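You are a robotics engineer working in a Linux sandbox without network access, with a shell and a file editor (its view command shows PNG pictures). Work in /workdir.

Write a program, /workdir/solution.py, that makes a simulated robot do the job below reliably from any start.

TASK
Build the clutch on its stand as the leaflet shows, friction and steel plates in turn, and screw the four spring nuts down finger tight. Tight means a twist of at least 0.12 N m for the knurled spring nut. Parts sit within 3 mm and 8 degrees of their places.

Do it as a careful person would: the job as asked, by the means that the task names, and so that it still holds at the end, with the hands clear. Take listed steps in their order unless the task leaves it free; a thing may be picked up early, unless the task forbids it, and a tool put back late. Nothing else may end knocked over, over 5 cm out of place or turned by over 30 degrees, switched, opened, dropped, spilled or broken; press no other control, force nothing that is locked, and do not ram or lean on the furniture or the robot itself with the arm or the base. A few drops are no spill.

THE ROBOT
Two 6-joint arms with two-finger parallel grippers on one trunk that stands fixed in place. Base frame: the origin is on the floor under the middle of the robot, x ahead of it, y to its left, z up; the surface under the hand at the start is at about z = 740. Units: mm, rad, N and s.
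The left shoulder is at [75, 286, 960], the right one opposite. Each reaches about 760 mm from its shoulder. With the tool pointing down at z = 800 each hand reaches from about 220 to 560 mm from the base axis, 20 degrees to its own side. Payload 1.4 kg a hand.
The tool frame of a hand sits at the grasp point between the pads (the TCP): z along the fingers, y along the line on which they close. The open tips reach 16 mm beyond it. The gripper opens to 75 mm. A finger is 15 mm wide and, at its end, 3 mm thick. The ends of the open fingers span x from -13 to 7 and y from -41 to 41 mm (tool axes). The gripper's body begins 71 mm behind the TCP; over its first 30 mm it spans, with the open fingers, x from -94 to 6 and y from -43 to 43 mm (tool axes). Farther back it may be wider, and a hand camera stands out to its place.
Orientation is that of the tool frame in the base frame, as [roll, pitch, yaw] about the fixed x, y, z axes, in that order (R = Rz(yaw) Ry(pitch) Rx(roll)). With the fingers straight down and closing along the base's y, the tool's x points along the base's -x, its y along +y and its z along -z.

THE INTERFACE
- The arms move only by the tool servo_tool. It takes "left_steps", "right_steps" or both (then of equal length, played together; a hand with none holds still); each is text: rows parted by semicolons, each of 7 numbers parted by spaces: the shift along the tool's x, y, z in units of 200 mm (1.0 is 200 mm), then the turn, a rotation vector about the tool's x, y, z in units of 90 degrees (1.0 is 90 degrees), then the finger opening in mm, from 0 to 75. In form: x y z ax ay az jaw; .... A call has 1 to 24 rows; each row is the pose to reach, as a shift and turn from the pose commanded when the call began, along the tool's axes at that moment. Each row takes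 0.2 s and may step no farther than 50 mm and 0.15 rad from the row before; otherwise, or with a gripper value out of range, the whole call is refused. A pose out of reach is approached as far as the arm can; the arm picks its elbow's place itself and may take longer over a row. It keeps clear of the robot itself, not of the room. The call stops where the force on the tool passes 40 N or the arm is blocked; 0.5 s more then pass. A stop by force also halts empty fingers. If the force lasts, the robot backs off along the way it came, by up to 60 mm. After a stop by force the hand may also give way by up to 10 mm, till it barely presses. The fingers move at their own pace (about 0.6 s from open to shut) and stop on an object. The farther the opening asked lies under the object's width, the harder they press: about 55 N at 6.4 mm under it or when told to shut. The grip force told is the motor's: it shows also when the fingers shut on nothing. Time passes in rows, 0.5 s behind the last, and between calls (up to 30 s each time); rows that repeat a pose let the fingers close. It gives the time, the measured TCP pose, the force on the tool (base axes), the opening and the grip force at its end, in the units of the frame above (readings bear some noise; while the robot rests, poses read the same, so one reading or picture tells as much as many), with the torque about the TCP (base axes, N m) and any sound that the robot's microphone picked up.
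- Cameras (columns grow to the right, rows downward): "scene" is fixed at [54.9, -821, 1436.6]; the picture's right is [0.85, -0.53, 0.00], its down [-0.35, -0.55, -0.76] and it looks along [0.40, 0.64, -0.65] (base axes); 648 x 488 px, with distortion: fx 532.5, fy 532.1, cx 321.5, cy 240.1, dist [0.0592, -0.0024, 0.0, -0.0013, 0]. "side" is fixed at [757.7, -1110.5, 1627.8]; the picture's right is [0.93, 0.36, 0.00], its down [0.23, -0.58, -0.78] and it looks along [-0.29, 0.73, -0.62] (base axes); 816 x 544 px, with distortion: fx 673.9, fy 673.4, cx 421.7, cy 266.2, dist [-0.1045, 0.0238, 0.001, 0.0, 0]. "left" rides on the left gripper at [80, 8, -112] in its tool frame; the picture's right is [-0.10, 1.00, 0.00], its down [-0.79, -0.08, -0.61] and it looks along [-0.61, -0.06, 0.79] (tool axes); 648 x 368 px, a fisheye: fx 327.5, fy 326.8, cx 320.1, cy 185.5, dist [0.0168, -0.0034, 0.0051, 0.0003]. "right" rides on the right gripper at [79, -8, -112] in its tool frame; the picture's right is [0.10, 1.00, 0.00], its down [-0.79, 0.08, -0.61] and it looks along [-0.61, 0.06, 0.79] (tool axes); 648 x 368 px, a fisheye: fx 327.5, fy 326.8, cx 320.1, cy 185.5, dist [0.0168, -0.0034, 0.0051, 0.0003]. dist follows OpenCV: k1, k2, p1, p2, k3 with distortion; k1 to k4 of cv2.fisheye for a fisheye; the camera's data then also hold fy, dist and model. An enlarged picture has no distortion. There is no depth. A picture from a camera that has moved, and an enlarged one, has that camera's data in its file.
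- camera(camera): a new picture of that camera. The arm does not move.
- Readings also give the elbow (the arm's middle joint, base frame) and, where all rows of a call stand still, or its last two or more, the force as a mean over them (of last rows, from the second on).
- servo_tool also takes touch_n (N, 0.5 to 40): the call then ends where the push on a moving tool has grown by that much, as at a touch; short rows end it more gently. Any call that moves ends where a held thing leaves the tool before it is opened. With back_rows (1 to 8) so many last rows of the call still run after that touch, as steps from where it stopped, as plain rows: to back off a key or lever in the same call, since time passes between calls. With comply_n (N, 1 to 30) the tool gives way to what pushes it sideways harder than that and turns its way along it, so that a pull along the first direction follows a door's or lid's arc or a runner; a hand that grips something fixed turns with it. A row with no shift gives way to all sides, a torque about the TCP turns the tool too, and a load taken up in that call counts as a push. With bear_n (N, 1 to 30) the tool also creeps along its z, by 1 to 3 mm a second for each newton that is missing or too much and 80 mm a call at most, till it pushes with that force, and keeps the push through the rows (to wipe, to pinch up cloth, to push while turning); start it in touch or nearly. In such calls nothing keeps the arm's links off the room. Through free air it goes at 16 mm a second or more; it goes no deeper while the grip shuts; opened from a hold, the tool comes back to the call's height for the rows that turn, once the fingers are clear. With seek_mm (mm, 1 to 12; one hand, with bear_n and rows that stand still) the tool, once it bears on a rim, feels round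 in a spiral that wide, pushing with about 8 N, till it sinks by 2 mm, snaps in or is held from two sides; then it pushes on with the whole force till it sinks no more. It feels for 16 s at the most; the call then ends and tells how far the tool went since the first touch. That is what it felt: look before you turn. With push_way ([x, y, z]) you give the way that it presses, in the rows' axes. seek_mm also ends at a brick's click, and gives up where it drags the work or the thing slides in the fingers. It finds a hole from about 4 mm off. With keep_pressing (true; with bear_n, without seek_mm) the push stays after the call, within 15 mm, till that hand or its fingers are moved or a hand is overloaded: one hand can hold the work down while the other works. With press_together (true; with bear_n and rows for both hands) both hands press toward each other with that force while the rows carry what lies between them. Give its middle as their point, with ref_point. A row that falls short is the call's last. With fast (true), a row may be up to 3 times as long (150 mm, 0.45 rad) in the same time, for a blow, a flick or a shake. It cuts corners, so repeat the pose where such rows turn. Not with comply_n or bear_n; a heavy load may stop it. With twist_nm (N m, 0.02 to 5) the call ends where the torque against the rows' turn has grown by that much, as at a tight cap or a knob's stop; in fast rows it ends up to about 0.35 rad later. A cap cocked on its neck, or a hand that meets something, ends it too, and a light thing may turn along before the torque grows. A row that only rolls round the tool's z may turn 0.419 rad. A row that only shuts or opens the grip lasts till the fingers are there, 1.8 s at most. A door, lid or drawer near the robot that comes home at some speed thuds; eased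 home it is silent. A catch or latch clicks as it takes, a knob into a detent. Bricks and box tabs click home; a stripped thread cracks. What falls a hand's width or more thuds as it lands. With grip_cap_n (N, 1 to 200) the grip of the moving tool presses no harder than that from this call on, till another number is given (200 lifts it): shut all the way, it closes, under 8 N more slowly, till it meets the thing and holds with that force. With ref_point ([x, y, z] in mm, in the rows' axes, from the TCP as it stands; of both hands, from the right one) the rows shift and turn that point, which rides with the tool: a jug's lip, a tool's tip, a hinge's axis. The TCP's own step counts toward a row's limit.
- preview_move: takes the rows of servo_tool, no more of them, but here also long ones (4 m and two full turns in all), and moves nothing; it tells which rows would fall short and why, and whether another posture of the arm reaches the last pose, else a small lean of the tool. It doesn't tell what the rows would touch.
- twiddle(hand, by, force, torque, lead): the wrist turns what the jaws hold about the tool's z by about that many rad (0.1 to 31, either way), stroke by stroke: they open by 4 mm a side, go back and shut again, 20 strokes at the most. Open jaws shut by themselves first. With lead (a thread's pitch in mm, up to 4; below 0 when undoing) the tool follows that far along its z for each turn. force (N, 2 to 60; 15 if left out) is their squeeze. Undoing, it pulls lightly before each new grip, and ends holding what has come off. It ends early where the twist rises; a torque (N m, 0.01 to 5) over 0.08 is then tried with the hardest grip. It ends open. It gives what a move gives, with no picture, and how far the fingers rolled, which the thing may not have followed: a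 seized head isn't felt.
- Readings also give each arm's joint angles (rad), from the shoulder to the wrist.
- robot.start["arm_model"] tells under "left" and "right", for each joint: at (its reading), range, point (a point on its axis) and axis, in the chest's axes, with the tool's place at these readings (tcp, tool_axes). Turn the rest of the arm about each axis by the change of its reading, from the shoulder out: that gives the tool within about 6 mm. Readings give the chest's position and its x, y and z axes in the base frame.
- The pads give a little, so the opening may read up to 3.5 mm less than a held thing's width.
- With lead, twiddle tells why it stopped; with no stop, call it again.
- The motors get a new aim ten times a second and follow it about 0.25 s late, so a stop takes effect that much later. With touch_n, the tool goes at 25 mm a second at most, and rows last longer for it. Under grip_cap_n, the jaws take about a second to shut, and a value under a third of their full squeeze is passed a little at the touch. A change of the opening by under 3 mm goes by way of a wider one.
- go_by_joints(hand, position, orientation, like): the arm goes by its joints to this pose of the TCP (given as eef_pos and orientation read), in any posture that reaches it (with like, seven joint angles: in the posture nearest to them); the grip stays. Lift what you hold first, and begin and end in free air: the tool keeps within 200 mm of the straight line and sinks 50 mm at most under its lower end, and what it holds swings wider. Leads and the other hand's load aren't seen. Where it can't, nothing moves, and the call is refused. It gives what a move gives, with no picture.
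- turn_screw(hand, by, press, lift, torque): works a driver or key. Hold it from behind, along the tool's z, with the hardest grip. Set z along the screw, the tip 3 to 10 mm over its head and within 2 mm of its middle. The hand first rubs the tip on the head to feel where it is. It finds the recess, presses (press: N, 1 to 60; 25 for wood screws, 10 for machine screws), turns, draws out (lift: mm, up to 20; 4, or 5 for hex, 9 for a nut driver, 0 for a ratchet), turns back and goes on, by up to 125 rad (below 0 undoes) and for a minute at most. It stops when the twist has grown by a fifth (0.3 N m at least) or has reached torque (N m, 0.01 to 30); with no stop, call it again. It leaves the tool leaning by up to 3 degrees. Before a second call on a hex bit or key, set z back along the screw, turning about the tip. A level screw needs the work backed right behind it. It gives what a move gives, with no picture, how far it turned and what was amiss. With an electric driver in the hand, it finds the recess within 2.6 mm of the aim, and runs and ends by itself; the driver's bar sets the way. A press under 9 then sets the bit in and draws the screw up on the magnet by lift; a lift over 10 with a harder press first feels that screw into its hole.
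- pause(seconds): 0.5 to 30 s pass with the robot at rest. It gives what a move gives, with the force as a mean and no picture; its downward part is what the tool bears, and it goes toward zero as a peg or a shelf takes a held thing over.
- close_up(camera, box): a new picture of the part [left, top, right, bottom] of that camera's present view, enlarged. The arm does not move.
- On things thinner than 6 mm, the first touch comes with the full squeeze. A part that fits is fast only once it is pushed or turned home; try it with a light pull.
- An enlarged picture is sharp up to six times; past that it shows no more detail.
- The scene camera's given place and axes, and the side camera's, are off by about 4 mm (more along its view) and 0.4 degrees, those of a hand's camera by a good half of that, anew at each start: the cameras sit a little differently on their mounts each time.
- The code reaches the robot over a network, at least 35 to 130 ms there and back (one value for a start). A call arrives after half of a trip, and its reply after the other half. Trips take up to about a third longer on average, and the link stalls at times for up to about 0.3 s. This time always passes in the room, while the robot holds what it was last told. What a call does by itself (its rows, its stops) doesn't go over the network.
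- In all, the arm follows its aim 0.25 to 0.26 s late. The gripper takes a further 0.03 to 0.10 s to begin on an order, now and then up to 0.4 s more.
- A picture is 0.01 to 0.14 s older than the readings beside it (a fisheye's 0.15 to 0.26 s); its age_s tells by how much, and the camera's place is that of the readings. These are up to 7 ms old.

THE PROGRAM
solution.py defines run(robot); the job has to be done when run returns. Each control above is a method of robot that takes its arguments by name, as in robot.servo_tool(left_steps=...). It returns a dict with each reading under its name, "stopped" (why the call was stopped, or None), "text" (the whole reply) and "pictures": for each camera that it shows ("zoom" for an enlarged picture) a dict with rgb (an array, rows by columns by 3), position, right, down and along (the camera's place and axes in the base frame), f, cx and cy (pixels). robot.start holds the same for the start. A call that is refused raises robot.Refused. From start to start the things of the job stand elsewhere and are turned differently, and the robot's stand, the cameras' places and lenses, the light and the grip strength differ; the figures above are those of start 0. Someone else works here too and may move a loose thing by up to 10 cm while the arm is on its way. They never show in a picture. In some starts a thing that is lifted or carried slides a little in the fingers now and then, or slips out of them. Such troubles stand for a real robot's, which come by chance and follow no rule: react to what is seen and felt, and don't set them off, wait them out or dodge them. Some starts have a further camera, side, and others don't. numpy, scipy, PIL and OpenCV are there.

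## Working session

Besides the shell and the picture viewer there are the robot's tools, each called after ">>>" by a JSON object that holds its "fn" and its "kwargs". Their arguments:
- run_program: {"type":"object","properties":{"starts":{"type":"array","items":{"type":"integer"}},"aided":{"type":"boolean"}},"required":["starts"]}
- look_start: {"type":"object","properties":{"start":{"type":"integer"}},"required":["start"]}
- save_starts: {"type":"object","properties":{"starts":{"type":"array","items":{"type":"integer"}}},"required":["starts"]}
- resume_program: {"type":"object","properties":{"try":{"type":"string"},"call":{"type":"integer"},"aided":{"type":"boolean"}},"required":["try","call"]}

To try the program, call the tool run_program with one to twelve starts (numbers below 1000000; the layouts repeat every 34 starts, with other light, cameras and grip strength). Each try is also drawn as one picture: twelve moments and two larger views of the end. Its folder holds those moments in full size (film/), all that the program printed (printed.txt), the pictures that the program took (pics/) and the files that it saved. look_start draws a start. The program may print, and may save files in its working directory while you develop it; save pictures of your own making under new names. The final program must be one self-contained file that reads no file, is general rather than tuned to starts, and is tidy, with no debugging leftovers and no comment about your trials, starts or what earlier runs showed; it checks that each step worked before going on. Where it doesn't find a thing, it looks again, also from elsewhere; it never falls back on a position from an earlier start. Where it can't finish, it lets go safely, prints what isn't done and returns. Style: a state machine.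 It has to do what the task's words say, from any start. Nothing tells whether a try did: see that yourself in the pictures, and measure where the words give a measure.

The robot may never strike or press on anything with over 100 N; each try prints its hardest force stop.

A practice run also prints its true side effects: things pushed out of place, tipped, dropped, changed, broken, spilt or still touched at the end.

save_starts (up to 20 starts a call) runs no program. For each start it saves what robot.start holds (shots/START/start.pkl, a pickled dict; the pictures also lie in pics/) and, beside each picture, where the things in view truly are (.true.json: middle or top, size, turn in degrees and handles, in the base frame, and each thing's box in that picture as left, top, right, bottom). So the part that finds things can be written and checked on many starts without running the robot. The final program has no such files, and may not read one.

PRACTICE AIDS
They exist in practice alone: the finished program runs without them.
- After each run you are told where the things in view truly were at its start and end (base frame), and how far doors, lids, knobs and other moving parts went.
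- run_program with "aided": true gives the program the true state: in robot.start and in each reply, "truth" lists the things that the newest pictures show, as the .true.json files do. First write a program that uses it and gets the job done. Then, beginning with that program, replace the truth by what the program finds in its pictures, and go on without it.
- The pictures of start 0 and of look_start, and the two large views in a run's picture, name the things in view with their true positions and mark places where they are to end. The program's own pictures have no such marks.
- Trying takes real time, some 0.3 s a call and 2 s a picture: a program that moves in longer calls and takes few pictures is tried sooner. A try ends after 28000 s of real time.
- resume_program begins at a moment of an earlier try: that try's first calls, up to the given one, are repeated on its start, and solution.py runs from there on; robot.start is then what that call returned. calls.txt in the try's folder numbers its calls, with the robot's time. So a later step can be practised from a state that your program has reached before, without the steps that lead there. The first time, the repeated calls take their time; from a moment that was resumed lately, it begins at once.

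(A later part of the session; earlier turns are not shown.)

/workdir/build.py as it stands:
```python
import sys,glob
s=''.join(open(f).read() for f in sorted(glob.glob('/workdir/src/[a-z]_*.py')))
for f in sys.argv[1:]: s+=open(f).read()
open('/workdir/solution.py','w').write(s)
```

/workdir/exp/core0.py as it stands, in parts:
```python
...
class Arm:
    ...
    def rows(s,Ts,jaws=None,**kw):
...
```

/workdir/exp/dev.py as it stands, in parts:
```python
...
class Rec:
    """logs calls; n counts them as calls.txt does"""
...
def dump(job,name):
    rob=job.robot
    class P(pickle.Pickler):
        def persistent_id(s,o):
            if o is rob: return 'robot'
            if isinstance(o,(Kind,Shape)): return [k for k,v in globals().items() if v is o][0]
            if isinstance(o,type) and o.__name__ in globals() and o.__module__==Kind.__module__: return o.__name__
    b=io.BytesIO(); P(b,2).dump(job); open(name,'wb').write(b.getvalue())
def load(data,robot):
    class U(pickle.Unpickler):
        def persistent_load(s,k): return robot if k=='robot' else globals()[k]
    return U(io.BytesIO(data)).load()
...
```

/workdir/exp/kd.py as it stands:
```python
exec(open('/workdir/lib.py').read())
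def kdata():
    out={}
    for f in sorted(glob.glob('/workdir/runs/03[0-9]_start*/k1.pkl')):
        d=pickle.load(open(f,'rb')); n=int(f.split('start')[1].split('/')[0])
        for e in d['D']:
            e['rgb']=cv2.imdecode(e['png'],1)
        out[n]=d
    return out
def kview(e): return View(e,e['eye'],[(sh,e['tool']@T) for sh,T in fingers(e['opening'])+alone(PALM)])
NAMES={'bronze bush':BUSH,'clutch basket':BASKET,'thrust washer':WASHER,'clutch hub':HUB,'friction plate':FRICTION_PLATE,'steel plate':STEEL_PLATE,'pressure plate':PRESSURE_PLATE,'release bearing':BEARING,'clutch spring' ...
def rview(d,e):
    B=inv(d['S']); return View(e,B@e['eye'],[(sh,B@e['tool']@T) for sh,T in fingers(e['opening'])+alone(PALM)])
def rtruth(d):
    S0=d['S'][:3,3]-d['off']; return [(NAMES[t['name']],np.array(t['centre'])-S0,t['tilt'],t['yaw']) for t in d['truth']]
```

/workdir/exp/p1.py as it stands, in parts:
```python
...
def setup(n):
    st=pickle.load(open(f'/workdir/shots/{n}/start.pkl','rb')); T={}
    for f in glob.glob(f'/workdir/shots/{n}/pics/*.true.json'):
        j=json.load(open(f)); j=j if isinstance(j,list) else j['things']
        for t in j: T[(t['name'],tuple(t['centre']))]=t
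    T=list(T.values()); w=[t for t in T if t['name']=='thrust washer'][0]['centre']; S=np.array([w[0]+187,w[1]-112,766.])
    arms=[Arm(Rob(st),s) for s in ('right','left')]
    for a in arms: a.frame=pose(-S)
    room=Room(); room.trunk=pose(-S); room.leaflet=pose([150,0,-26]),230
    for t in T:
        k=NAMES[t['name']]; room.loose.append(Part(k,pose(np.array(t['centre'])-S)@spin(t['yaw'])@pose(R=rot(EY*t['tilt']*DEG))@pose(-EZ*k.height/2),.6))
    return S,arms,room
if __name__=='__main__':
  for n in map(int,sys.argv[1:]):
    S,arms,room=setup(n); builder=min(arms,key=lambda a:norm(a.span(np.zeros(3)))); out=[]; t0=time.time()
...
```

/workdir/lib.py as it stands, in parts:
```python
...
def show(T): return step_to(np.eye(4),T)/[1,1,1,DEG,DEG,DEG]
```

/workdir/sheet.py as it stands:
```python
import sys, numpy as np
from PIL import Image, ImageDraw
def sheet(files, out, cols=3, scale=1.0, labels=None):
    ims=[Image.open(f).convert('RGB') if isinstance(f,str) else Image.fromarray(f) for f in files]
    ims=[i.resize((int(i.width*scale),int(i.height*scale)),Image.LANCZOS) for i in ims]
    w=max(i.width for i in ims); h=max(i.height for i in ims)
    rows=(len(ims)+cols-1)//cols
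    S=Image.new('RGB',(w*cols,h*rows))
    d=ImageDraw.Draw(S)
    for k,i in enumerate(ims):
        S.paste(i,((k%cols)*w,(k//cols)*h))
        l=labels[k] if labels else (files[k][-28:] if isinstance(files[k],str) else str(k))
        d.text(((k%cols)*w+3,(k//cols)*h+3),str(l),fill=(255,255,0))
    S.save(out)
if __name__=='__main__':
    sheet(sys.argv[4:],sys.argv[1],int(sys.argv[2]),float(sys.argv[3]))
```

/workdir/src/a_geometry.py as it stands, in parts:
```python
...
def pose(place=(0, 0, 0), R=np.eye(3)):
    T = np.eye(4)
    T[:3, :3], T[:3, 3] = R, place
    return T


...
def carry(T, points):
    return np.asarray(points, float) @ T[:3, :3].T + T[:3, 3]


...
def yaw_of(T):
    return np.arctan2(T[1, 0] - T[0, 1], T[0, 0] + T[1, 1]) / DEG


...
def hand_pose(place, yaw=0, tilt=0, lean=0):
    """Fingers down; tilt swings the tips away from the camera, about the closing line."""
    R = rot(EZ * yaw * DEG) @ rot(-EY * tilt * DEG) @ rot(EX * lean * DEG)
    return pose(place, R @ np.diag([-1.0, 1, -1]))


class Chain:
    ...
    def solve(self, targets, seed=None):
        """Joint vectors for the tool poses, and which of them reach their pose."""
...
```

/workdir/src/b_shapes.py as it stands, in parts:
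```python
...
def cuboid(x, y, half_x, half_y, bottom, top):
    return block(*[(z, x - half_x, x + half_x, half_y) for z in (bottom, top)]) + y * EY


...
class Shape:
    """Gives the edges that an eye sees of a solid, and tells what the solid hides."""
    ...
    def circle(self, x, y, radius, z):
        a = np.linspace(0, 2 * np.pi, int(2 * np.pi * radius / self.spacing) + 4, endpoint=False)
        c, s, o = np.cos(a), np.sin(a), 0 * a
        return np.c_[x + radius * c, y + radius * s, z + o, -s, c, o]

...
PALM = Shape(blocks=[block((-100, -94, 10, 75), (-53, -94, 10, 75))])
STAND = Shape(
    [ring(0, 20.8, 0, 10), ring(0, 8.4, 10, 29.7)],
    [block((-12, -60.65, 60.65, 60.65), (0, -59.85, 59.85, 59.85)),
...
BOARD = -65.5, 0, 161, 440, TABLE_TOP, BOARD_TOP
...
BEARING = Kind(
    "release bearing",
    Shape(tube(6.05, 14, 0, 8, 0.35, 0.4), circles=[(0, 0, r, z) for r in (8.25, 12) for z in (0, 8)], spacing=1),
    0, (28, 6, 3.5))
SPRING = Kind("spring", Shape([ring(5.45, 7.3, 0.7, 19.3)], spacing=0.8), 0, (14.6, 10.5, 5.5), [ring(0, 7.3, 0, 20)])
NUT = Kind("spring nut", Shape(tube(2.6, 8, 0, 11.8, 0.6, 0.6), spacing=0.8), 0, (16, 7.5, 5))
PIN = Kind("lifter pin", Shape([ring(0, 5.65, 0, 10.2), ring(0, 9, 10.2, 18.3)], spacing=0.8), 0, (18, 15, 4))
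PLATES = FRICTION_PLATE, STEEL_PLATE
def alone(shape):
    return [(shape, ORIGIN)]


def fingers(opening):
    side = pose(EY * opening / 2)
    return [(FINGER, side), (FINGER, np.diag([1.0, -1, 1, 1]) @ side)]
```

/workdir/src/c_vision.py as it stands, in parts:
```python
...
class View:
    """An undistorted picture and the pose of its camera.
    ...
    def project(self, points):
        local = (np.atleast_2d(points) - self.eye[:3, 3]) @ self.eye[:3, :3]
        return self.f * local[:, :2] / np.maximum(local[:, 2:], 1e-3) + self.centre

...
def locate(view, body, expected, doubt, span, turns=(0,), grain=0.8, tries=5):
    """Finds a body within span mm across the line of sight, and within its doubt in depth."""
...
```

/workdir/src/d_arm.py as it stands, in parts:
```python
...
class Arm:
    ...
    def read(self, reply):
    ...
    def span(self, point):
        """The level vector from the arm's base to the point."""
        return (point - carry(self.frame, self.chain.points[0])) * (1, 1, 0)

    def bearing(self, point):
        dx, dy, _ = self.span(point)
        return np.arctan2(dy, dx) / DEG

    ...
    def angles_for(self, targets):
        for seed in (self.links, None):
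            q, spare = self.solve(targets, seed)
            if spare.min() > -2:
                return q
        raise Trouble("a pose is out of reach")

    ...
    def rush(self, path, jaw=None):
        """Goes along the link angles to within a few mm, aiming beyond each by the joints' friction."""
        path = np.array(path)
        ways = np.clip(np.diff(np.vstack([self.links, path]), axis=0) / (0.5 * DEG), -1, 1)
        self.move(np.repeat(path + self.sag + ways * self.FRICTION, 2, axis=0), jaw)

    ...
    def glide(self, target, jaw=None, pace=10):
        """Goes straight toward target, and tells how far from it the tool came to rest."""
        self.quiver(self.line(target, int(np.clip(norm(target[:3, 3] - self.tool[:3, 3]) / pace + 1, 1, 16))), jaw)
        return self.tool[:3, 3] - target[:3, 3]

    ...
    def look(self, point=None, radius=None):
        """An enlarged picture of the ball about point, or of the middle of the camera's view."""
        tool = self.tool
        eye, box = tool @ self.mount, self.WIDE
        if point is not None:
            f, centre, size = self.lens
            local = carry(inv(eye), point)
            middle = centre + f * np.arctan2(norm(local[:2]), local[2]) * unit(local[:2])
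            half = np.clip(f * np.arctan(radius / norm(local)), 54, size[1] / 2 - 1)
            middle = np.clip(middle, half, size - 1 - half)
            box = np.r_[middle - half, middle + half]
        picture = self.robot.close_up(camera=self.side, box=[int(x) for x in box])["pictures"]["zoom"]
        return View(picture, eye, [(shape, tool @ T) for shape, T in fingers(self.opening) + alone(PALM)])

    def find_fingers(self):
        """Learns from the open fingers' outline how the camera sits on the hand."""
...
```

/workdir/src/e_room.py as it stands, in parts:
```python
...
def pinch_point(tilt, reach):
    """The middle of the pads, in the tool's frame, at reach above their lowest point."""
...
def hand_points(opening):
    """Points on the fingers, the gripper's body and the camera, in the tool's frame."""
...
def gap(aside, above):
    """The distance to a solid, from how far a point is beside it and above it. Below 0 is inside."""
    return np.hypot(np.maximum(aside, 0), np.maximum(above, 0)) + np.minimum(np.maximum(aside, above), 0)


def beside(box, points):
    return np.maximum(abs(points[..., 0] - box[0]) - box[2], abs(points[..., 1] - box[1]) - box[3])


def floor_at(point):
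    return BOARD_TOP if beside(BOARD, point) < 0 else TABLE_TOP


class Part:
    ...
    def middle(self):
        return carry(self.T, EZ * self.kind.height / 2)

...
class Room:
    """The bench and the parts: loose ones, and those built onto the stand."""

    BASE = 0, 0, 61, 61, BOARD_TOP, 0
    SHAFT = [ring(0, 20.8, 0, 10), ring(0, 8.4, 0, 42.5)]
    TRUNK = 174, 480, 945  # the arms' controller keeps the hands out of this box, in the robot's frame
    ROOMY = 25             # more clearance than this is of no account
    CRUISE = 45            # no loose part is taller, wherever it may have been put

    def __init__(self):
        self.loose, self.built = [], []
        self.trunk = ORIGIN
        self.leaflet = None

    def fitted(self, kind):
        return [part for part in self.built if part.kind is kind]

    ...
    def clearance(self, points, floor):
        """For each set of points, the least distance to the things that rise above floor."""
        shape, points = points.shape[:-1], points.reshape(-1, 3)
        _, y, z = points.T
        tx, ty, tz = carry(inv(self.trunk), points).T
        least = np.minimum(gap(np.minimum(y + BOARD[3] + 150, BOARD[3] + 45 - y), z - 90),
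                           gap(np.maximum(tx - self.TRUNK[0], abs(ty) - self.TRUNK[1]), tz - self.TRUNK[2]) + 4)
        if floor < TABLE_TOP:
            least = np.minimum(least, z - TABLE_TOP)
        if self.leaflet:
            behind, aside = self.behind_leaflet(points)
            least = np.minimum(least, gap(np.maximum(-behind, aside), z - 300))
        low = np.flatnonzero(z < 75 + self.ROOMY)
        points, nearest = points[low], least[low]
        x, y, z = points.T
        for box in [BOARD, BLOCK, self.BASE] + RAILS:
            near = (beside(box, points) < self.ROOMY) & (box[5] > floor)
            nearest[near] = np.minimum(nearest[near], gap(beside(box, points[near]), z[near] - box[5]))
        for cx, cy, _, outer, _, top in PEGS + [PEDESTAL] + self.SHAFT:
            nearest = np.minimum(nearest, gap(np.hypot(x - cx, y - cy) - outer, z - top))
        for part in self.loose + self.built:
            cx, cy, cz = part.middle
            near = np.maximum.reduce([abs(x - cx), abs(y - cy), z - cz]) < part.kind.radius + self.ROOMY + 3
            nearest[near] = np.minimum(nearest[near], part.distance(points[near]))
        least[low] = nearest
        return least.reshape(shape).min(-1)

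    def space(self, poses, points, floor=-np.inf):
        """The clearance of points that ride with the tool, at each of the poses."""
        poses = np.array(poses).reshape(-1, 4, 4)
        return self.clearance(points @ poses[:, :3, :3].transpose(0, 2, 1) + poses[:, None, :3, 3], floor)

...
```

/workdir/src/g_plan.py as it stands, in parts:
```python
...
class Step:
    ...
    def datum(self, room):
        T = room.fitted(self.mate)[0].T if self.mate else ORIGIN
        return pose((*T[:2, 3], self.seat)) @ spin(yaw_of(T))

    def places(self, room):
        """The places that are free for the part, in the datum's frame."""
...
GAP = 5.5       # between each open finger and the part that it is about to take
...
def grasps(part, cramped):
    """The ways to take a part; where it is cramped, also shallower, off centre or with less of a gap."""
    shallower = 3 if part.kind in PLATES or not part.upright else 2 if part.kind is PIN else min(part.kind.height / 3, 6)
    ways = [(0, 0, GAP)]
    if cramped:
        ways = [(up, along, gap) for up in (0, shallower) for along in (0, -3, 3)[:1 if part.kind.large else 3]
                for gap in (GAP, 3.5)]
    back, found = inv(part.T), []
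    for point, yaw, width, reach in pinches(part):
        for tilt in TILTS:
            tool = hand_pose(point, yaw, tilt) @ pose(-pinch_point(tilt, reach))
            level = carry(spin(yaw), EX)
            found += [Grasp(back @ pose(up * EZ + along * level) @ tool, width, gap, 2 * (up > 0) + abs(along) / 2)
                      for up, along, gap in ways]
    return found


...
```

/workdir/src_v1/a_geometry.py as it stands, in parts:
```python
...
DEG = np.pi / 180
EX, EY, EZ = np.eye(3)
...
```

View /workdir/v/plat.jpg

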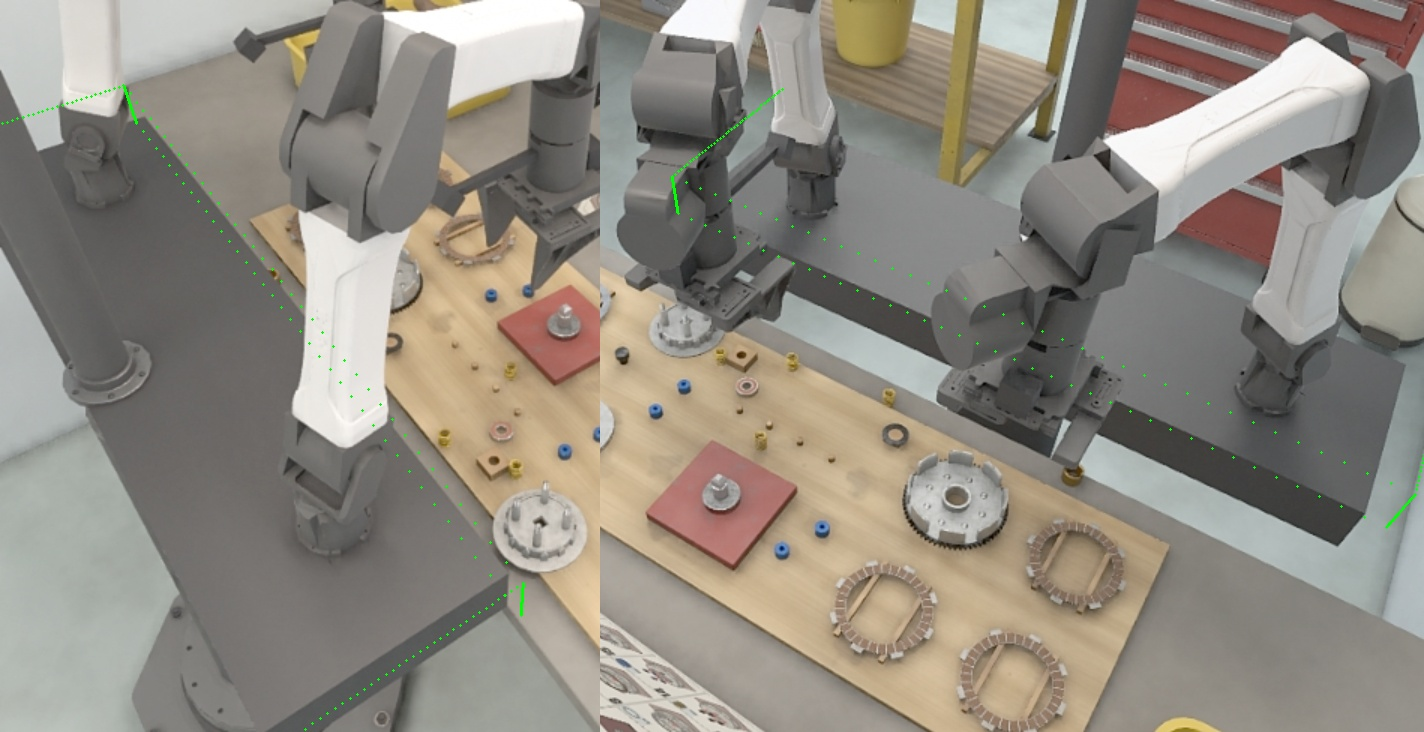

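```bash
cd /workdir; cat > /tmp/t3.py <<'E'
exec(open('/workdir/lib.py').read())
def pr(cam,P):
    j=json.load(open(f'shots/33/pics/000_{cam}.json'))
    R=np.array([j['right'],j['down'],j['along']]); K=np.array([[j['f'],0,j['cx']],[0,j['fy'],j['cy']],[0,0,1]])
    return cv2.projectPoints((np.array([P],float)-j['position'])@R.T,np.zeros(3),np.zeros(3),K,np.array(j['dist']))[0][0,0]*1.5
def res(p):
    X,Y,Z0,Z1=p
    return np.r_[pr('scene',(X,Y,Z1))-(143,118),pr('scene',(X,-Y,Z1))-(507,575),pr('scene',(X,-Y,Z0))-(507,610),pr('side',(X,Y,Z1))-(1164,511),pr('side',(X,Y,Z0))-(1140,544)]
r=least_squares(res,[150,450,800,860]); print(r.x,r.fun)
P=pickle.load(open('runs/011_start5/g3.pkl','rb'))
H=hand_points(40); H=np.vstack([H[:-28],H[-12:]])
X,Y,Z0,Z1=r.x; rows=[]
for p,q,t in P:
    W=carry(hand_pose(p[:3],*p[3:]),H); bad='every row' not in t
    d=gap(np.maximum(W[:,0]-X,abs(W[:,1])-Y),np.maximum(W[:,2]-Z1,Z0-W[:,2])); k=d.argmin()
    rows.append((d[k],bad,H[k].round(),W[k].round(),np.round(p),t[40:110] if bad else ''))
rows.sort(key=lambda r:r[0])
for r in rows:
    if r[0]<14 and not r[1] or r[1] and r[0]>-8: print('%.0f'%r[0],*r[1:])
E
python3 /tmp/t3.py
```

```text
[157.18 431.48 783.68 849.42] [ 1.97  1.32  1.68  1.43  0.16 -0.46  2.02 -1.94 -1.84 -1.06]
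-8 True [  8.  60. -55.] [ 150. -330.  841.] [ 177. -387.  790.    5.   15.] 4: the arm would meet the robot's body; short by 21.0 mm and 0.035 rad
-7 True [  8.  60. -55.] [ 140. -261.  842.] [ 197. -289.  790.   46.   12.] 4: the arm would meet the robot's body; short by 24.0 mm and 0.122 rad
-7 True [  8.  60. -55.] [ 141. -424.  838.] [ 204. -445.  790.   46.   23.] 4: the arm would meet the robot's body; short by 23.0 mm and 0.122 rad
-7 True [   8.   60. -100.] [ 150. -320.  820.] [ 242. -325.  748.   38.   39.] ow 3: the arm would meet the robot's body; short by 23.0 mm and 0.14 r
-6 True [  8. -60. -55.] [ 142. -370.  843.] [ 191. -331.  790.  -36.    9.] 4: the arm would meet the robot's body; short by 21.0 mm and 0.07 rad;
-6 True [   8.   60. -100.] [ 151. -236.  814.] [ 215. -163.  748.   87.   44.] 4: the arm would meet the robot's body; short by 15.0 mm and 0.175 rad
-6 True [  8. -60. -55.] [ 143. -147.  844.] [180. -99. 790. -25.   6.] 4: the arm would meet the robot's body; short by 19.0 mm and 0.052 rad
-5 True [   8.  -60. -100.] [ 152. -270.  830.] [ 233. -288.  748.  -59.   31.] ow 3: the arm would meet the robot's body; short by 18.0 mm and 0.122 
-5 True [-67.  32. -25.] [149.  31. 844.] [205.  38. 790. 153.  29.] 4: the arm would meet the robot's body; short by 26.0 mm and 0.209 rad
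-5 True [-29.  25.  -1.] [152. -36. 843.] [185. -55. 850. 108. -14.] 4: the arm would meet the robot's body; short by 31.0 mm and 0.297 rad
-5 True [  8. -60. -55.] [ 152. -146.  803.] [182. -94. 748. -24.  -2.] 4: the arm would meet the robot's body; short by 11.0 mm and 0.017 rad
-5 True [  6. -24.   6.] [ 152. -166.  844.] [ 177. -161.  850.  -65.    5.] 4: the arm would meet the robot's body; short by 26.0 mm and 0.227 rad
-4 True [  8.  60. -55.] [153. -96. 837.] [219. -82. 790.  75.  25.] 4: the arm would meet the robot's body; short by 16.0 mm and 0.122 rad
-3 True [-16.  24.   8.] [ 154. -112.  846.] [ 179. -128.  850.   93.   15.] 4: the arm would meet the robot's body; short by 30.0 mm and 0.332 rad
-3 True [-80.  20. -33.] [153. 128. 846.] [221. 119. 790. 156.  18.] 4: the arm would meet the robot's body; short by 25.0 mm and 0.157 rad
-3 True [  0. -24.   6.] [ 154. -355.  845.] [ 178. -355.  850.  -86.  -19.] 4: the arm would meet the robot's body; short by 28.0 mm and 0.262 rad
-2 True [  8.  60. -55.] [ 155. -418.  803.] [ 181. -473.  748.   30.  -14.] 4: the arm would meet the robot's body; short by 9.0 mm and 0.017 rad;
-2 True [ 6. 24.  6.] [155.  -8. 845.] [180. -11. 850.  67.  -7.] 4: the arm would meet the robot's body; short by 31.0 mm and 0.14 rad;
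-2 True [ 6. 24.  6.] [155. -53. 843.] [180. -57. 850.  71.  16.] 4: the arm would meet the robot's body; short by 29.0 mm and 0.175 rad
-1 True [-94.  60. -55.] [ 156. -226.  821.] [ 238. -314.  790.  103.  -14.] 4: the arm would meet the robot's body; short by 6.0 mm and 0.087 rad;
-0 True [  6.  42. -60.] [ 157. -426.  833.] [ 182. -480.  790.  -20.   38.] ow 3: the arm would meet the robot's body; short by 17.0 mm and 0.052 
-0 True [-22.  24.   4.] [157. 121. 848.] [188. 111. 850. 114.   6.] 4: the arm would meet the robot's body; short by 31.0 mm and 0.14 rad;
1 True [-29.  25.  -1.] [ 158. -286.  847.] [ 187. -311.  850.   99.   -7.] 4: the arm would meet the robot's body; short by 27.0 mm and 0.314 rad
1 True [ 6. 24.  6.] [158. -54. 846.] [182. -59. 850.  62. -12.] 4: the arm would meet the robot's body; short by 23.0 mm and 0.122 rad
1 True [ 6. 25.  0.] [158. -47. 850.] [182. -56. 850.  56.  -2.] 4: the arm would meet the robot's body; short by 23.0 mm and 0.105 rad
1 True [ 6. 25.  0.] [158. 136. 847.] [183. 139. 850.  86.  26.] 4: the arm would meet the robot's body; short by 38.0 mm and 0.122 rad
3 True [  6. -24.   9.] [ 160. -243.  783.] [ 173. -222.  790.  -10.  -22.] 4: the arm would meet the robot's body; short by 4.0 mm and 0.017 rad;
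3 True [   8.  -60. -100.] [132. -63. 853.] [214.  -9. 790.  -4.  47.] ow 3: the arm would meet the robot's body; short by 36.0 mm and 0.14 r
4 True [   8.   60. -100.] [146. -19. 853.] [244. -25. 790.  34.  46.] ow 3: the arm would meet the robot's body; short by 31.0 mm and 0.14 r
4 True [  8. -60. -55.] [ 161. -222.  803.] [ 218. -203.  748.  -76.  -13.] 4: the arm would meet the robot's body; short by 4.0 mm and 0.035 rad;
5 True [  8.  60. -55.] [162.  57. 846.] [221.  48. 790.  81.  -8.] 4: the arm would meet the robot's body; short by 7.0 mm and 0.035 rad;
6 True [  8.  60. -55.] [163. -20. 833.] [232.  -9. 790.  69.  31.] 4: the arm would meet the robot's body; short by 5.0 mm and 0.035 rad;
7 True [ 6. 26. -6.] [ 164. -401.  852.] [ 176. -425.  850.    9.   27.] 4: the arm would meet the robot's body; short by 5.0 mm and 0.017 rad;
8 False [  8.  60. -55.] [165. 106. 803.] [224.  97. 748.  77.  -3.] 
8 False [  8.  60. -55.] [165. -96. 845.] [ 213. -132.  790.   57.  -13.] 
9 False [-94.  60. -55.] [ 166. -113.  811.] [ 252. -177.  748.  109.    5.] 
9 False [  8.  60. -55.] [ 166. -300.  804.] [ 176. -360.  748.    9.   -7.] 
9 False [-94.  40. -42.] [165.  17. 855.] [231. -71. 850. 106. -22.] 
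12 False [  8.  60. -55.] [ 169. -342.  803.] [ 227. -358.  748.   80.  -14.] 
12 False [   8.  -60. -100.] [ 169. -166.  848.] [ 230. -166.  748.  -80.    2.] 
12 True [ 6. 25.  0.] [ 169. -196.  850.] [ 195. -196.  850.   75.   -1.] 4: the arm would meet the robot's body; short by 12.0 mm and 0.122 rad
13 False [  8.  60. -55.] [170.  55. 845.] [199.   2. 790.  34. -13.] 
13 False [ -94.  -60. -100.] [ 170. -381.  801.] [ 240. -260.  748.  -95.  -24.] 
13 True [   8.   60. -100.] [ 170. -380.  839.] [ 217. -437.  748.    4.   21.] ow 3: the arm would meet the robot's body; short by 21.0 mm and 0.035 
14 True [  6. -42. -60.] [ 140. -445.  837.] [ 182. -483.  790.  -91.   32.] 4: the arm would meet the robot's body; short by 6.0 mm and 0.035 rad;
15 True [   8.  -60. -100.] [172.  18. 840.] [240.  43. 748. -36.  19.] 4: the arm would meet the robot's body; short by 58.0 mm and 0.157 rad
17 True [  6. -27. -12.] [ 171. -321.  858.] [ 191. -300.  850.  -22.   25.] ow 3: the arm would meet the robot's body; short by 21.0 mm and 0.07 r
18 True [-29. -25.  -1.] [ 173. -403.  858.] [ 206. -387.  850. -112.   14.] 4: the arm would meet the robot's body; short by 5.0 mm and 0.052 rad;
30 True [   1.    0. -150.] [176. -42. 873.] [258. -41. 748.   1.  33.] ow 3: the arm would meet the robot's body; short by 28.0 mm and 0.087 
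32 True [   8.   60. -100.] [189.  97. 843.] [227.  41. 748.   6.  14.] 4: the arm would meet the robot's body; short by 69.0 mm and 0.07 rad;
37 True [   8.  -60. -100.] [ 183. -376.  875.] [ 263. -369.  790.  -44.   27.] 4: the arm would meet the robot's body; short by 16.0 mm and 0.087 rad
45 True [   1.    0. -150.] [ 195. -103.  874.] [ 277. -104.  748.   -0.   33.] ow 3: the arm would meet the robot's body; short by 16.0 mm and 0.052 
69 True [   8.  -60. -100.] [ 226. -278.  847.] [ 257. -225.  748.  -18.    3.] 4: the arm would meet the robot's body; short by 4.0 mm and 0.017 rad;
75 True [   8.  -60. -100.] [ 232. -449.  845.] [ 272. -398.  748.  -15.   10.] 4: the arm would meet the robot's body; short by 13.0 mm and 0.017 rad
88 True [   8.  -60. -100.] [ 220. -470.  911.] [ 300. -412.  850.   -1.   48.] 4: the arm would meet the robot's body; short by 8.0 mm and 0.035 rad;
```

```bash
cd /workdir; cat > /tmp/t3.py <<'E'
exec(open('/workdir/lib.py').read())
P=pickle.load(open('runs/011_start5/g3.pkl','rb'))
H=hand_points(40)
X,Y,Z0,Z1=157,432,784,850; rows=[]
for p,q,t in P:
    W=carry(hand_pose(p[:3],*p[3:]),H); bad='every row' not in t
    d=gap(np.maximum(W[:,0]-X,abs(W[:,1])-Y),np.maximum(W[:,2]-Z1,Z0-W[:,2])); k=d.argmin()
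    b=np.hypot(W[:,0]-75,W[:,1]+286).min()
    rows.append((d[k],bad,'base %.0f'%b,H[k].round(),W[k].round(),np.round(p),t[40:110] if bad else ''))
rows.sort(key=lambda r:r[0])
for r in rows:
    if r[0]<14 and not r[1] or r[1] and r[0]>6: print('%.0f'%r[0],*r[1:])
print(sorted([(int(r[2][5:]),r[1]) for r in rows if r[0]>12])[:12])
E
python3 /tmp/t3.py
```

```text
-2 False base 58 [ 50. -30. -95.] [ 143. -395.  848.] [ 176. -360.  748.    9.   -7.] 
4 False base 134 [  80.  -30. -100.] [ 138. -137.  854.] [ 214. -152.  748.  -34.   -5.] 
7 True base 97 [ 6. 26. -6.] [ 164. -401.  852.] [ 176. -425.  850.    9.   27.] 4: the arm would meet the robot's body; short by 5.0 mm and 0.017 rad;
8 False base 312 [  8.  60. -55.] [165. 106. 803.] [224.  97. 748.  77.  -3.] 
8 False base 131 [  8.  60. -55.] [165. -96. 845.] [ 213. -132.  790.   57.  -13.] 
8 False base 140 [  80.   30. -100.] [ 142. -440.  829.] [ 241. -408.  748.   35.   12.] 
9 False base 146 [-94.  60. -55.] [ 166. -113.  811.] [ 252. -177.  748.  109.    5.] 
9 False base 211 [-94.  40. -42.] [165.  17. 855.] [231. -71. 850. 106. -22.] 
9 False base 122 [ 102.   30. -118.] [ 153. -184.  859.] [ 260. -147.  748.   34.    4.] 
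9 False base 102 [  80.  -10. -100.] [ 156. -177.  859.] [ 254. -130.  790.   20.   19.] 
10 True base 96 [  80.  -30. -100.] [ 167. -228.  844.] [ 257. -225.  748.  -18.    3.] 4: the arm would meet the robot's body; short by 4.0 mm and 0.017 rad;
11 False base 127 [ 102.  -30. -118.] [ 168. -199.  829.] [ 302. -177.  748.   -4.   18.] 
11 False base 148 [  80.  -30. -100.] [ 133. -143.  861.] [ 241. -121.  790.   -4.   18.] 
12 False base 103 [  8.  60. -55.] [ 169. -342.  803.] [ 227. -358.  748.   80.  -14.] 
12 False base 165 [ 102.   30. -118.] [ 169. -421.  852.] [ 289. -420.  748.   15.    7.] 
12 False base 114 [   8.  -60. -100.] [ 169. -166.  848.] [ 230. -166.  748.  -80.    2.] 
12 True base 65 [ 6. 25.  0.] [ 169. -196.  850.] [ 195. -196.  850.   75.   -1.] 4: the arm would meet the robot's body; short by 12.0 mm and 0.122 rad
13 False base 238 [  8.  60. -55.] [170.  55. 845.] [199.   2. 790.  34. -13.] 
13 False base 103 [ -94.  -60. -100.] [ 170. -381.  801.] [ 240. -260.  748.  -95.  -24.] 
14 False base 295 [-54.  29. -16.] [163.  44. 862.] [225.  36. 850. 145.  -4.] 
16 True base 2 [  6. -27. -12.] [ 171. -321.  858.] [ 191. -300.  850.  -22.   25.] ow 3: the arm would meet the robot's body; short by 21.0 mm and 0.07 r
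18 True base 100 [-29. -25.  -1.] [ 173. -403.  858.] [ 206. -387.  850. -112.   14.] 4: the arm would meet the robot's body; short by 5.0 mm and 0.052 rad;
[(2, True), (35, False), (52, False), (54, False), (61, False), (62, False), (65, False), (65, True), (73, False), (89, False), (94, False), (98, False)]
```

```bash
cd /workdir; python3 - <<'E'
import re
def sub(f,a,b):
    s=open(f).read(); assert a in s,(f,a); open(f,'w').write(s.replace(a,b))
sub('src/b_shapes.py','''STAND = Shape(
''','''SHELF = 0, 0, 157, 432, 784, 850  # the robot's own shelf, on which its arms stand, in its base frame
TRUNK = Shape(blocks=[cuboid(*SHELF)], spacing=100)
STAND = Shape(
''')
sub('src/e_room.py','''    TRUNK = 174, 480, 945  # the arms' controller keeps the hands out of this box, in the robot's frame
    ROOMY = 25             # more clearance than this is of no account
    CRUISE = 45            # no loose part is taller, wherever it may have been put
''','''    ROOMY = 25   # more clearance than this is of no account
    CRUISE = 45  # no loose part is taller, wherever it may have been put
''')
sub('src/e_room.py','''        tx, ty, tz = carry(inv(self.trunk), points).T
        least = np.minimum(gap(np.minimum(y + BOARD[3] + 150, BOARD[3] + 45 - y), z - 90),
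                           gap(np.maximum(tx - self.TRUNK[0], abs(ty) - self.TRUNK[1]), tz - self.TRUNK[2]) + 4)
''','''        own = carry(inv(self.trunk), points)
        shelf = gap(beside(SHELF, own), np.maximum(own[:, 2] - SHELF[5], SHELF[4] - own[:, 2])) - 7
        shoulders = np.hypot(own[:, 0] - 75, abs(own[:, 1]) - 286) - 62
        bins = gap(np.minimum(y + BOARD[3] + 150, BOARD[3] + 45 - y), z - 90)
        least = np.minimum.reduce([shelf, shoulders, bins])
''')
sub('src/d_arm.py','''        return View(picture, eye, [(shape, tool @ T) for shape, T in fingers(self.opening) + alone(PALM)])
''','''        hand = [(shape, tool @ T) for shape, T in fingers(self.opening) + alone(PALM)]
        return View(picture, eye, hand + [(TRUNK, self.frame)])
''')
sub('src/g_plan.py','''    shallower = 3 if part.kind in PLATES or not part.upright else 2 if part.kind is PIN else min(part.kind.height / 3, 6)
    ways = [(0, 0, GAP)]
    if cramped:
        ways = [(up, along, gap) for up in (0, shallower) for along in (0, -3, 3)[:1 if part.kind.large else 3]
                for gap in (GAP, 3.5)]
''','''    kind, ways = part.kind, [(0, 0, GAP)]
    if cramped:
        ups = (0, 3, 5.5) if not part.upright else (0, 3) if kind in PLATES else (0, 2 if kind is PIN else kind.pinch / 2)
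        ways = [(up, along, gap) for up in ups for along in (0, -3, 3)[:1 if kind.large else 3] for gap in (GAP, 3.5)]
''')
sub('src/g_plan.py','2 * (up > 0) + abs(along) / 2)','min(up, 3 + up / 6) / 1.5 + abs(along) / 2)')
sub('exp/p1.py','''        k=NAMES[t['name']]; room''','''        k=NAMES[t['name']]
        if 15<t['tilt']%90<60 and t['tilt']<70 or 110<t['tilt']<170:
            c=np.array(t['centre'])-S; t['tilt']=min(t['tilt'],180-t['tilt']); t['yaw']=180 if c[0]<-215 else 0 if c[0]>85 else 90*np.sign(c[1])
        room''')
sub('exp/p1.py',"room.leaflet=pose([150,0,-26]),230","room.leaflet=pose([max([150]+[t['centre'][0]-S[0]+40 for t in T]),0,-26]),230")
E
python3 exp/p1.py 2 5 8 10 15 > /tmp/pa.txt & python3 exp/p1.py 20 29 30 33 3 17 ; wait; cat /tmp/pa.txt
```

```text
20 [ 600. -260.] right [bush r t90 15>15 @-120,-120 res90 r17] [bush r t90 45>-30 @-105,-180 res15 r18] buR30/27 baR30/25 waR30/27 huR30/27 frR30/27 stR30/26 frR30/25 stR45/26 [friction plate l t0 30>30 @-120,240 res0 r18] frR15/28 prR30/25 [release bearing r t27 30>48 @-165,-270 res9 r19] beR30/27 spR15/28 spR15/28 spR15/28 spR30/23 nuR15/28 nuR15/28 nuR15/28 nuR15/28 piR30/27 23s
29 [550. -60.] right buR30/27 baR30/25 waR30/27 huR30/27 frL30/26 stR30/26 frL30/26 stR30/26 frL45/26 prR30/25 [release bearing r t35 15>-20 @-165,-270 res0 r19] beR30/26 spR15/28 spL30/27 spR30/27 [spring r t90 45>-30 @-165,-180 res15 r18] spR15/28 nuR15/28 nuR15/28 nuR15/28 nuR15/28 **lifter pin NOPLAN [-252. -163.  -16.] t180** 20s
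30 [ 550. -110.] right buR15/28 baR15/25 waR15/28 huR15/28 frR45/26 stR30/26 frL45/26 stR30/26 frL45/22 prR30/25 beR30/25 spR15/28 spR15/28 spR15/28 **spring NOPLAN [104.  57. -16.] t0** nuR15/28 nuR15/28 nuR15/28 nuR15/28 piR30/27 13s
33 [ 450. -160.] right buR-12/26 baR15/25 waR15/28 huR15/28 frR15/27 stR30/26 frR30/27 stR30/26 frR45/26 prR15/25 beR15/28 spL30/27 spR-0/27 spR15/27 spR-0/24 nuR15/28 nuR15/28 nuR15/28 nuR15/28 piR15/28 16s
3 [ 500. -160.] right buR15/28 baR15/25 waR15/28 huR15/28 frR30/27 stR30/26 frR30/26 stR30/26 frL45/22 prR15/25 [release bearing r t43 15>-25 @-135,-270 res3 r18] beR15/27 spR15/28 spR15/28 spR15/28 spR-0/27 nuR15/28 nuR15/28 nuR15/28 nuR15/28 piR15/28 11s
17 [ 550. -110.] right [bush r t32 15>-15 @-180,30 res2 r20] buR15/28 baR15/25 waR15/28 huR15/27 frR45/26 stR30/26 frL45/26 stR30/26 frL45/22 prR30/25 [release bearing r t43 15>-25 @-165,-210 res3 r19] beR30/27 spR15/28 spR15/28 spL45/27 [spring r t90 45>20 @30,-135 res90 r16] [spring r t90 45>-30 @-30,-135 res15 r18] spR15/28 nuR15/28 nuR15/28 nuR15/28 nuR15/28 piR30/27 15s
2 [500. -60.] right buR15/28 baR30/25 waR15/28 huR15/27 frL30/26 stR30/26 frR45/26 stR30/26 frL30/26 prR15/25 beR-0/26 spR15/28 spR15/28 spR30/27 spR30/24 nuR15/28 nuR15/28 nuR15/28 nuR15/28 **lifter pin NOPLAN [146. -18. -18.] t76** 11s
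5 [ 450. -160.] right buR15/28 baR15/25 waR15/28 huR15/27 frR15/27 stR30/26 frR30/27 stR30/26 frR45/26 prR15/25 [release bearing r t45 -12>-25 @-90,-270 res32 r17] beR15/28 spR15/28 spR15/28 spR-12/23 [spring r t90 -25>-0 @-90,-270 res90 r11] [spring r t90 45>-30 @-45,-240 res15 r19] spR15/28 nuR15/28 nuR15/28 nuR15/28 nuR15/28 piR15/28 19s
8 [ 450. -160.] right [bush l t90 30>15 @-15,120 res90 r15] [bush l t90 45>-20 @-135,120 res25 r18] buR15/28 baR15/25 waR15/28 huR15/27 frR15/27 stR30/26 frR30/27 stR30/26 frR45/26 prR15/25 beR15/28 spR15/28 spR15/28 spR15/28 spR-25/19 nuR15/28 nuR15/28 nuR15/28 nuR15/28 piR15/28 15s
10 [ 600. -160.] right buR30/27 baR30/25 waR30/27 huR30/27 frR45/26 stR30/26 frR45/24 stR45/26 [friction plate l t0 15>15 @-120,240 res0 r18] frR30/27 prR30/25 **release bearing NOPLAN [ 86. 103. -12.] t0** spR30/27 spR30/27 spR30/27 spR30/26 nuR30/27 nuR30/27 nuR30/27 nuR30/27 piR30/27 21s
15 [ 550. -210.] right buR15/28 baR15/25 waR15/28 huR15/28 frR30/27 stR30/26 frR30/26 stR45/26 [friction plate l t0 15>15 @-120,240 res0 r18] frR15/28 prR15/25 [release bearing r t28 15>-10 @-90,-120 res3 r19] beR15/27 spR15/28 spR15/28 spR15/28 spR15/28 nuR15/28 nuR15/28 nuR15/28 nuR15/28 piR15/28 19s
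```

```bash
cd /workdir; cat > exp/p2.py <<'E'
src=open('/workdir/exp/p1.py').read().split("if __name__")[0]; exec(src)
np.set_printoptions(precision=0,linewidth=250)
for n,kind,upto in ((2,PIN,19),(10,BEARING,10),(30,SPRING,14)):
    S,arms,room=setup(n)
    for step in STEPS[:upto]: room.built.append(Part(step.kind,step.datum(room)@step.places(room)[0]))
    part=max([p for p in room.loose if p.kind is kind],key=lambda p:p.middle[0]); room.loose=[p for p in room.loose if p.kind is NUT or p.kind is PIN and kind is not PIN]
    print(n,part.middle,S,yaw_of(part.T),np.arctan2(part.T[1,2],part.T[0,2])/DEG)
    for arm in arms:
        b=arm.bearing(part.middle); print(arm.side,'dist',norm(arm.span(part.middle)),'bearing',b)
        yaws=b+np.arange(-60,61,10)
        for tilt in (30,38,45,50):
            P=np.array([hand_pose(carry(part.T,EZ*kind.pinch) if part.upright else part.middle,y,tilt)@pose(-pinch_point(tilt,kind.reach)) for y in yaws])
            print('  ',tilt,arm.solve(P)[1],room.space(P,hand_points(kind.width+11),floor_at(part.middle)))
E
python3 exp/p2.py
```

```text
2 [146. -18. -18.] [500. -60. 766.] 92.99999999999999 92.99999999999999
right dist 626.6772773924391 bearing 20.757221139551792
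   30 [-90. -90. -90. -90. -90. -90. -90. -90. -90. -90. -90. -90. -90.] [-1. -3. -6. -7. -6. -2. -2.  6.  3.  2.  3.  6.  9.]
   38 [-90. -90. -90.   3.  11.  15.  16.  15.  11.   3. -90. -90. -90.] [ -6. -20. -20. -20. -20. -20. -11.   6.  16.  13.  12.  13.   8.]
   45 [-90. -20.  10.  21.  27.  30.  31.  30.  27.  21.  10. -20. -90.] [ -9. -24. -36. -36. -34. -33. -12.   4.  12.  14.  19.  18.   7.]
   50 [-90.   2.  19.  29.  35.  38.  39.  38.  35.  29.  19.   2. -90.] [ -9. -24. -41. -37. -35. -34. -20.   0.   6.   6.   6.   6.   6.]
left dist 697.2835936690321 bearing -32.81718241994277
   30 [-90. -90. -90. -90. -90. -90. -90. -90. -90. -90. -90. -90. -90.] [-0.  7.  7.  3.  2.  2. -2. -3. -7. -8. -6. -2.  2.]
   38 [-90. -90. -90. -90. -90. -90. -90. -90. -90. -90. -90. -90. -90.] [ -2.   6.  14.  12.  13.   2. -15. -20. -20. -20. -20. -19.  -2.]
   45 [-90. -90. -90. -90. -90. -90. -90. -90. -90. -90. -90. -90. -90.] [ -5.   5.  16.  13.  12.  -1. -16. -36. -36. -36. -36. -19.  -4.]
   50 [-90. -90. -90. -90. -90. -90. -12. -90. -90. -90. -90. -90. -90.] [ -6.   4.   6.   6.   6.  -4. -23. -38. -37. -38. -40. -23.  -4.]
10 [ 86. 103. -12.] [ 600. -160.  766.] 19.0 0.0
right dist 671.4733129469853 bearing 21.207207732379104
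   30 [-90. -90. -90. -90. -90. -90. -90. -90. -90. -90. -90. -90. -90.] [19. 19. 13. 11. 12. 10.  7. -2. -2. -2. -2.  1.  7.]
   38 [-90. -90. -90. -90. -90. -90. -90. -90. -90. -90. -90. -90. -90.] [ 18.  19.  10.   5.   4.   5. -11. -11. -11. -11. -13. -11.  -7.]
   45 [-90. -90. -90. -90. -13.  -2.   1.  -2. -13. -90. -90. -90. -90.] [ 19.  21.  10.   3.   0.  -1. -11. -27. -27. -27. -27. -27.  -9.]
   50 [-90. -90. -90.  -4.   9.  14.  16.  14.   9.  -4. -90. -90. -90.] [ 12.  14.  10.   2.  -2.  -0. -15. -34. -39. -39. -39. -29. -14.]
left dist 720.6916192103249 bearing -29.702479430129472
   30 [-90. -90. -90. -90. -90. -90. -90. -90. -90. -90. -90. -90. -90.] [28. 24. 21. 19. 17. 19. 20. 13. 11. 11. 11.  7. -2.]
   38 [-90. -90. -90. -90. -90. -90. -90. -90. -90. -90. -90. -90. -90.] [ 27.  27.  24.  21.  19.  18.  20.  11.   5.   4.   7. -10. -11.]
   45 [-90. -90. -90. -90. -90. -90. -90. -90. -90. -90. -90. -90. -90.] [ 25.  26.  23.  23.  21.  19.  20.  11.   3.   0.   1.  -9. -27.]
   50 [-90. -90. -90. -90. -90. -90. -90. -90. -90. -90. -90. -90. -90.] [ 14.  14.   8.   8.   9.  11.  14.  11.   2.  -2.  -0. -15. -31.]
30 [104.  57. -16.] [ 550. -110.  766.] -161.0 0.0
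right dist 643.3078578721078 bearing 22.578758333417092
   30 [-90. -90. -90. -90. -90. -90. -90. -90. -90. -90. -90. -90. -90.] [ -3.  -3.  -0.  -0.  -5.  -6. -10. -10.  -8.  -5.  -5.  -5.  -5.]
   38 [-90. -90. -90. -90.  -7.   1.   3.   1.  -7. -90. -90. -90. -90.] [ -3.  -6.  -5.  -4. -17. -19. -19. -19. -19. -19.  -7.  -5.  -7.]
   45 [-90. -90.  -9.   9.  17.  21.  22.  21.  17.   9.  -9. -90. -90.] [ -6.  -8.  -9.  -7. -17. -29. -33. -34. -31. -18. -12.  -9.  -9.]
   50 [-90. -90.   7.  20.  27.  30.  32.  30.  27.  20.   7. -90. -90.] [ -6.  -9. -12.  -7. -27. -28. -32. -33. -30. -27. -11. -11. -10.]
left dist 690.9739503049301 bearing -30.72200362280542
   30 [-90. -90. -90. -90. -90. -90. -90. -90. -90. -90. -90. -90. -90.] [-5. -5. -5. -5. -5. -4. -3. -2.  0. -1. -2. -5. -7.]
   38 [-90. -90. -90. -90. -90. -90. -90. -90. -90. -90. -90. -90. -90.] [ -5.  -5.  -5.  -5.  -4.  -3.  -5.  -6.  -2. -10. -19. -19. -19.]
   45 [-90. -90. -90. -90. -90. -90. -90. -90. -90. -90. -90. -90. -90.] [ -5.  -5.  -5.  -5.  -3.  -3.  -6. -10.  -6. -17. -25. -30. -32.]
   50 [-90. -90. -90. -90. -90.  -5.  -2.  -5. -90. -90. -90. -90. -90.] [ -5.  -5.  -5.  -4.  -3.  -3.  -7. -12.  -9. -20. -27. -29. -31.]
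```

>>> {"fn": "look_start", "kwargs": {"start": 2}}

```text
t: 0.0
left_eef_pos: [330.8, 216.8, 970.4]
left_orientation: [3.14, 0.007, -3.141]
left_ft_force: [0.3, -0.4, -0.1]
left_ft_torque: [-0.01, -0.01, 0.02]
left_opening: 75.0
left_gripper_force: 0.1
left_joint angles: [0.26, 0.199, 0.0, 1.642, 1.293, 1.574, 0.26]
left_elbow: [131.7, 281.9, 1220.5]
right_eef_pos: [317.2, -106.2, 971.1]
right_orientation: [-3.14, 0.009, -3.136]
right_ft_force: [-0.2, -0.2, -0.1]
right_ft_torque: [0.01, -0.03, -0.03]
right_opening: 75.0
right_gripper_force: 0.1
right_joint angles: [0.574, 0.326, 0.0, 1.48, 1.33, 1.578, 0.569]
right_elbow: [148.4, -243.6, 1209.7]
chest position: [-0.0, -0.1, 960.0]
chest axes: [[1.0, 0.0004, 0.0], [-0.0004, 1.0, 0.0], [0.0, 0.0, 1.0]]
pictures: runs/033_start2/pics/000_scene.png, runs/033_start2/pics/000_right.png, runs/033_start2/pics/000_left.png, runs/033_start2/pics/000_side.png
```

View /workdir/runs/033_start2/pics/000_scene.png

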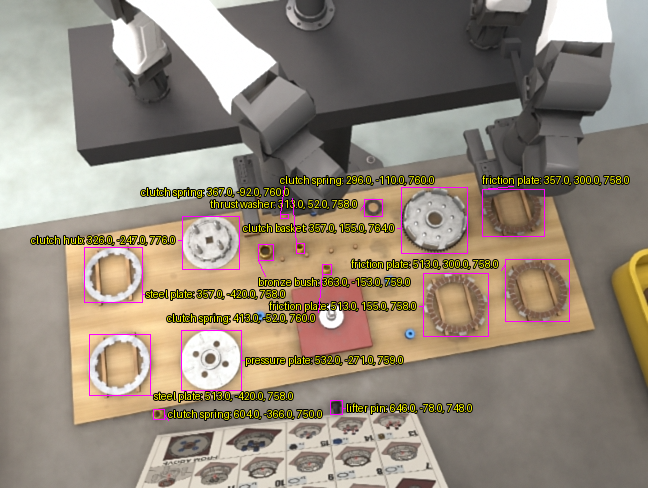

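```bash
cd /workdir; cat > exp/m1.py <<'E'


def run(robot):
    robot=Rec(robot); R,L=Arm(robot,'right'),Arm(robot,'left'); D=[]
    for a in (R,L): a.frame=ORIGIN; a.find_fingers()
    L.rush(L.angles_for([hand_pose((330,130,960),-90,48)]))
    for yaw,tilt,p in ((0,0,(390,-120,880)),(-70,0,(330,-200,880)),(70,0,(330,-60,880)),(0,30,(440,-120,880))):
        R.rush(R.angles_for([hand_pose(p,yaw,tilt)])); R.glide(hand_pose(p,yaw,tilt))
        for c,r in (((30,0,-100),150),):
            v=L.look(carry(R.tool,c),r); pic=robot.last['pictures']['zoom']
            D.append(dict(rgb=pic['rgb'],f=v.f,cx=v.centre[0],cy=v.centre[1],eye=v.eye,tool=R.tool,mount=R.mount))
    pickle.dump(D,open('m1.pkl','wb'))
E
python3 build.py exp/dev.py exp/m1.py
```

```text
(no output)
```

>>> {"fn": "run_program", "kwargs": {"starts": [0], "aided": true}}

```text
start 0: the program ran to its end; ended at 25 s after 15 calls; force stops 0; side effects: none; picture: runs/034_start0/film.png
truly, at the start (base frame, mm): bronze bush middle [540.0, -20.0, 759.0], turned -179.0 degrees; clutch basket middle [357.0, 105.0, 764.0], turned -90.0 degrees; thrust washer middle [313.0, 2.0, 758.0], turned -90.0 degrees; clutch hub middle [295.0, -331.0, 776.0], turned 158.0 degrees; friction plate middle [513.0, 105.0, 758.0], turned -90.0 degrees; steel plate middle [513.0, -470.0, 758.0], turned -90.0 degrees; friction plate middle [513.0, 250.0, 758.0], turned -90.0 degrees; steel plate middle [357.0, -470.0, 758.0], turned -90.0 degrees; friction plate middle [357.0, 250.0, 758.0], turned -90.0 degrees; pressure plate middle [542.0, -334.0, 759.0], turned 31.0 degrees; release bearing middle [247.0, -58.0, 744.0], turned 67.0 degrees; clutch spring middle [240.0, 56.0, 750.0], turned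 -15.0 degrees; clutch spring middle [434.0, -346.0, 760.0], turned -107.0 degrees; clutch spring middle [416.0, -311.0, 760.0], turned -122.0 degrees; clutch spring middle [437.0, -245.0, 760.0], turned 157.0 degrees; lifter pin middle [418.0, -388.0, 760.0], turned 16.0 degrees
truly, at the end (base frame, mm): bronze bush middle [540.0, -20.0, 759.0], turned -179.0 degrees; clutch basket middle [357.0, 105.0, 764.0], turned -90.0 degrees; thrust washer middle [313.0, 2.0, 758.0], turned -90.0 degrees; clutch hub middle [295.0, -331.0, 776.0], turned 158.0 degrees; friction plate middle [513.0, 105.0, 758.0], turned -90.0 degrees; steel plate middle [513.0, -470.0, 758.0], turned -90.0 degrees; friction plate middle [513.0, 250.0, 758.0], turned -90.0 degrees; steel plate middle [357.0, -470.0, 758.0], turned -90.0 degrees; friction plate middle [357.0, 250.0, 758.0], turned -90.0 degrees; pressure plate middle [542.0, -334.0, 759.0], turned 31.0 degrees; release bearing middle [247.0, -58.0, 744.0], turned 67.0 degrees; clutch spring middle [240.0, 56.0, 750.0], turned -15.0 degrees; clutch spring middle [434.0, -346.0, 760.0], turned -107.0 degrees; clutch spring middle [416.0, -311.0, 760.0], turned -122.0 degrees; clutch spring middle [437.0, -245.0, 760.0], turned 157.0 degrees; lifter pin middle [418.0, -388.0, 760.0], turned 16.0 degrees
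```

```bash
cd /workdir; cat > exp/m2.py <<'E'
exec(open('/workdir/lib.py').read())
D=pickle.load(open('runs/034_start0/m1.pkl','rb')); ims=[]
for d in D:
    v=View(d,d['eye'],[]); f=locate(v,fingers(75),d['tool'],[15,15,8,4,4,4],25,grain=1.5); T=f.T if len(sys.argv)>1 else d['tool']; print(f.match,show(inv(d['tool'])@f.T))
    im=np.clip((v.rgb/255)**.55*255,0,255).astype(np.uint8)
    for k,u in enumerate(v.project(carry(T,hand_points(75)))): cv2.circle(im,tuple(u.round().astype(int)),2,(0,255,0) if not len(hand_points(75))-28<=k<len(hand_points(75))-12 else (255,0,0),-1)
    cv2.circle(im,tuple(v.project((T@d['mount'])[:3,3])[0].round().astype(int)),4,(255,255,0),-1); ims.append(im)
sheet(ims,'v/hand.jpg',2,1)
E
python3 exp/m2.py
```

```text
0.37847555628587026 [-10.35  -6.35 -14.5    4.39   3.52  -1.36]
0.6319667177427741 [  5.06  11.31 -22.66   5.24  -7.49  -7.53]
0.49168871130638975 [ -7.38  -5.11 -17.77   0.85   1.7   -4.9 ]
0.29597329485049695 [-7.08  0.29  1.25 -0.04  0.54 -0.45]
```

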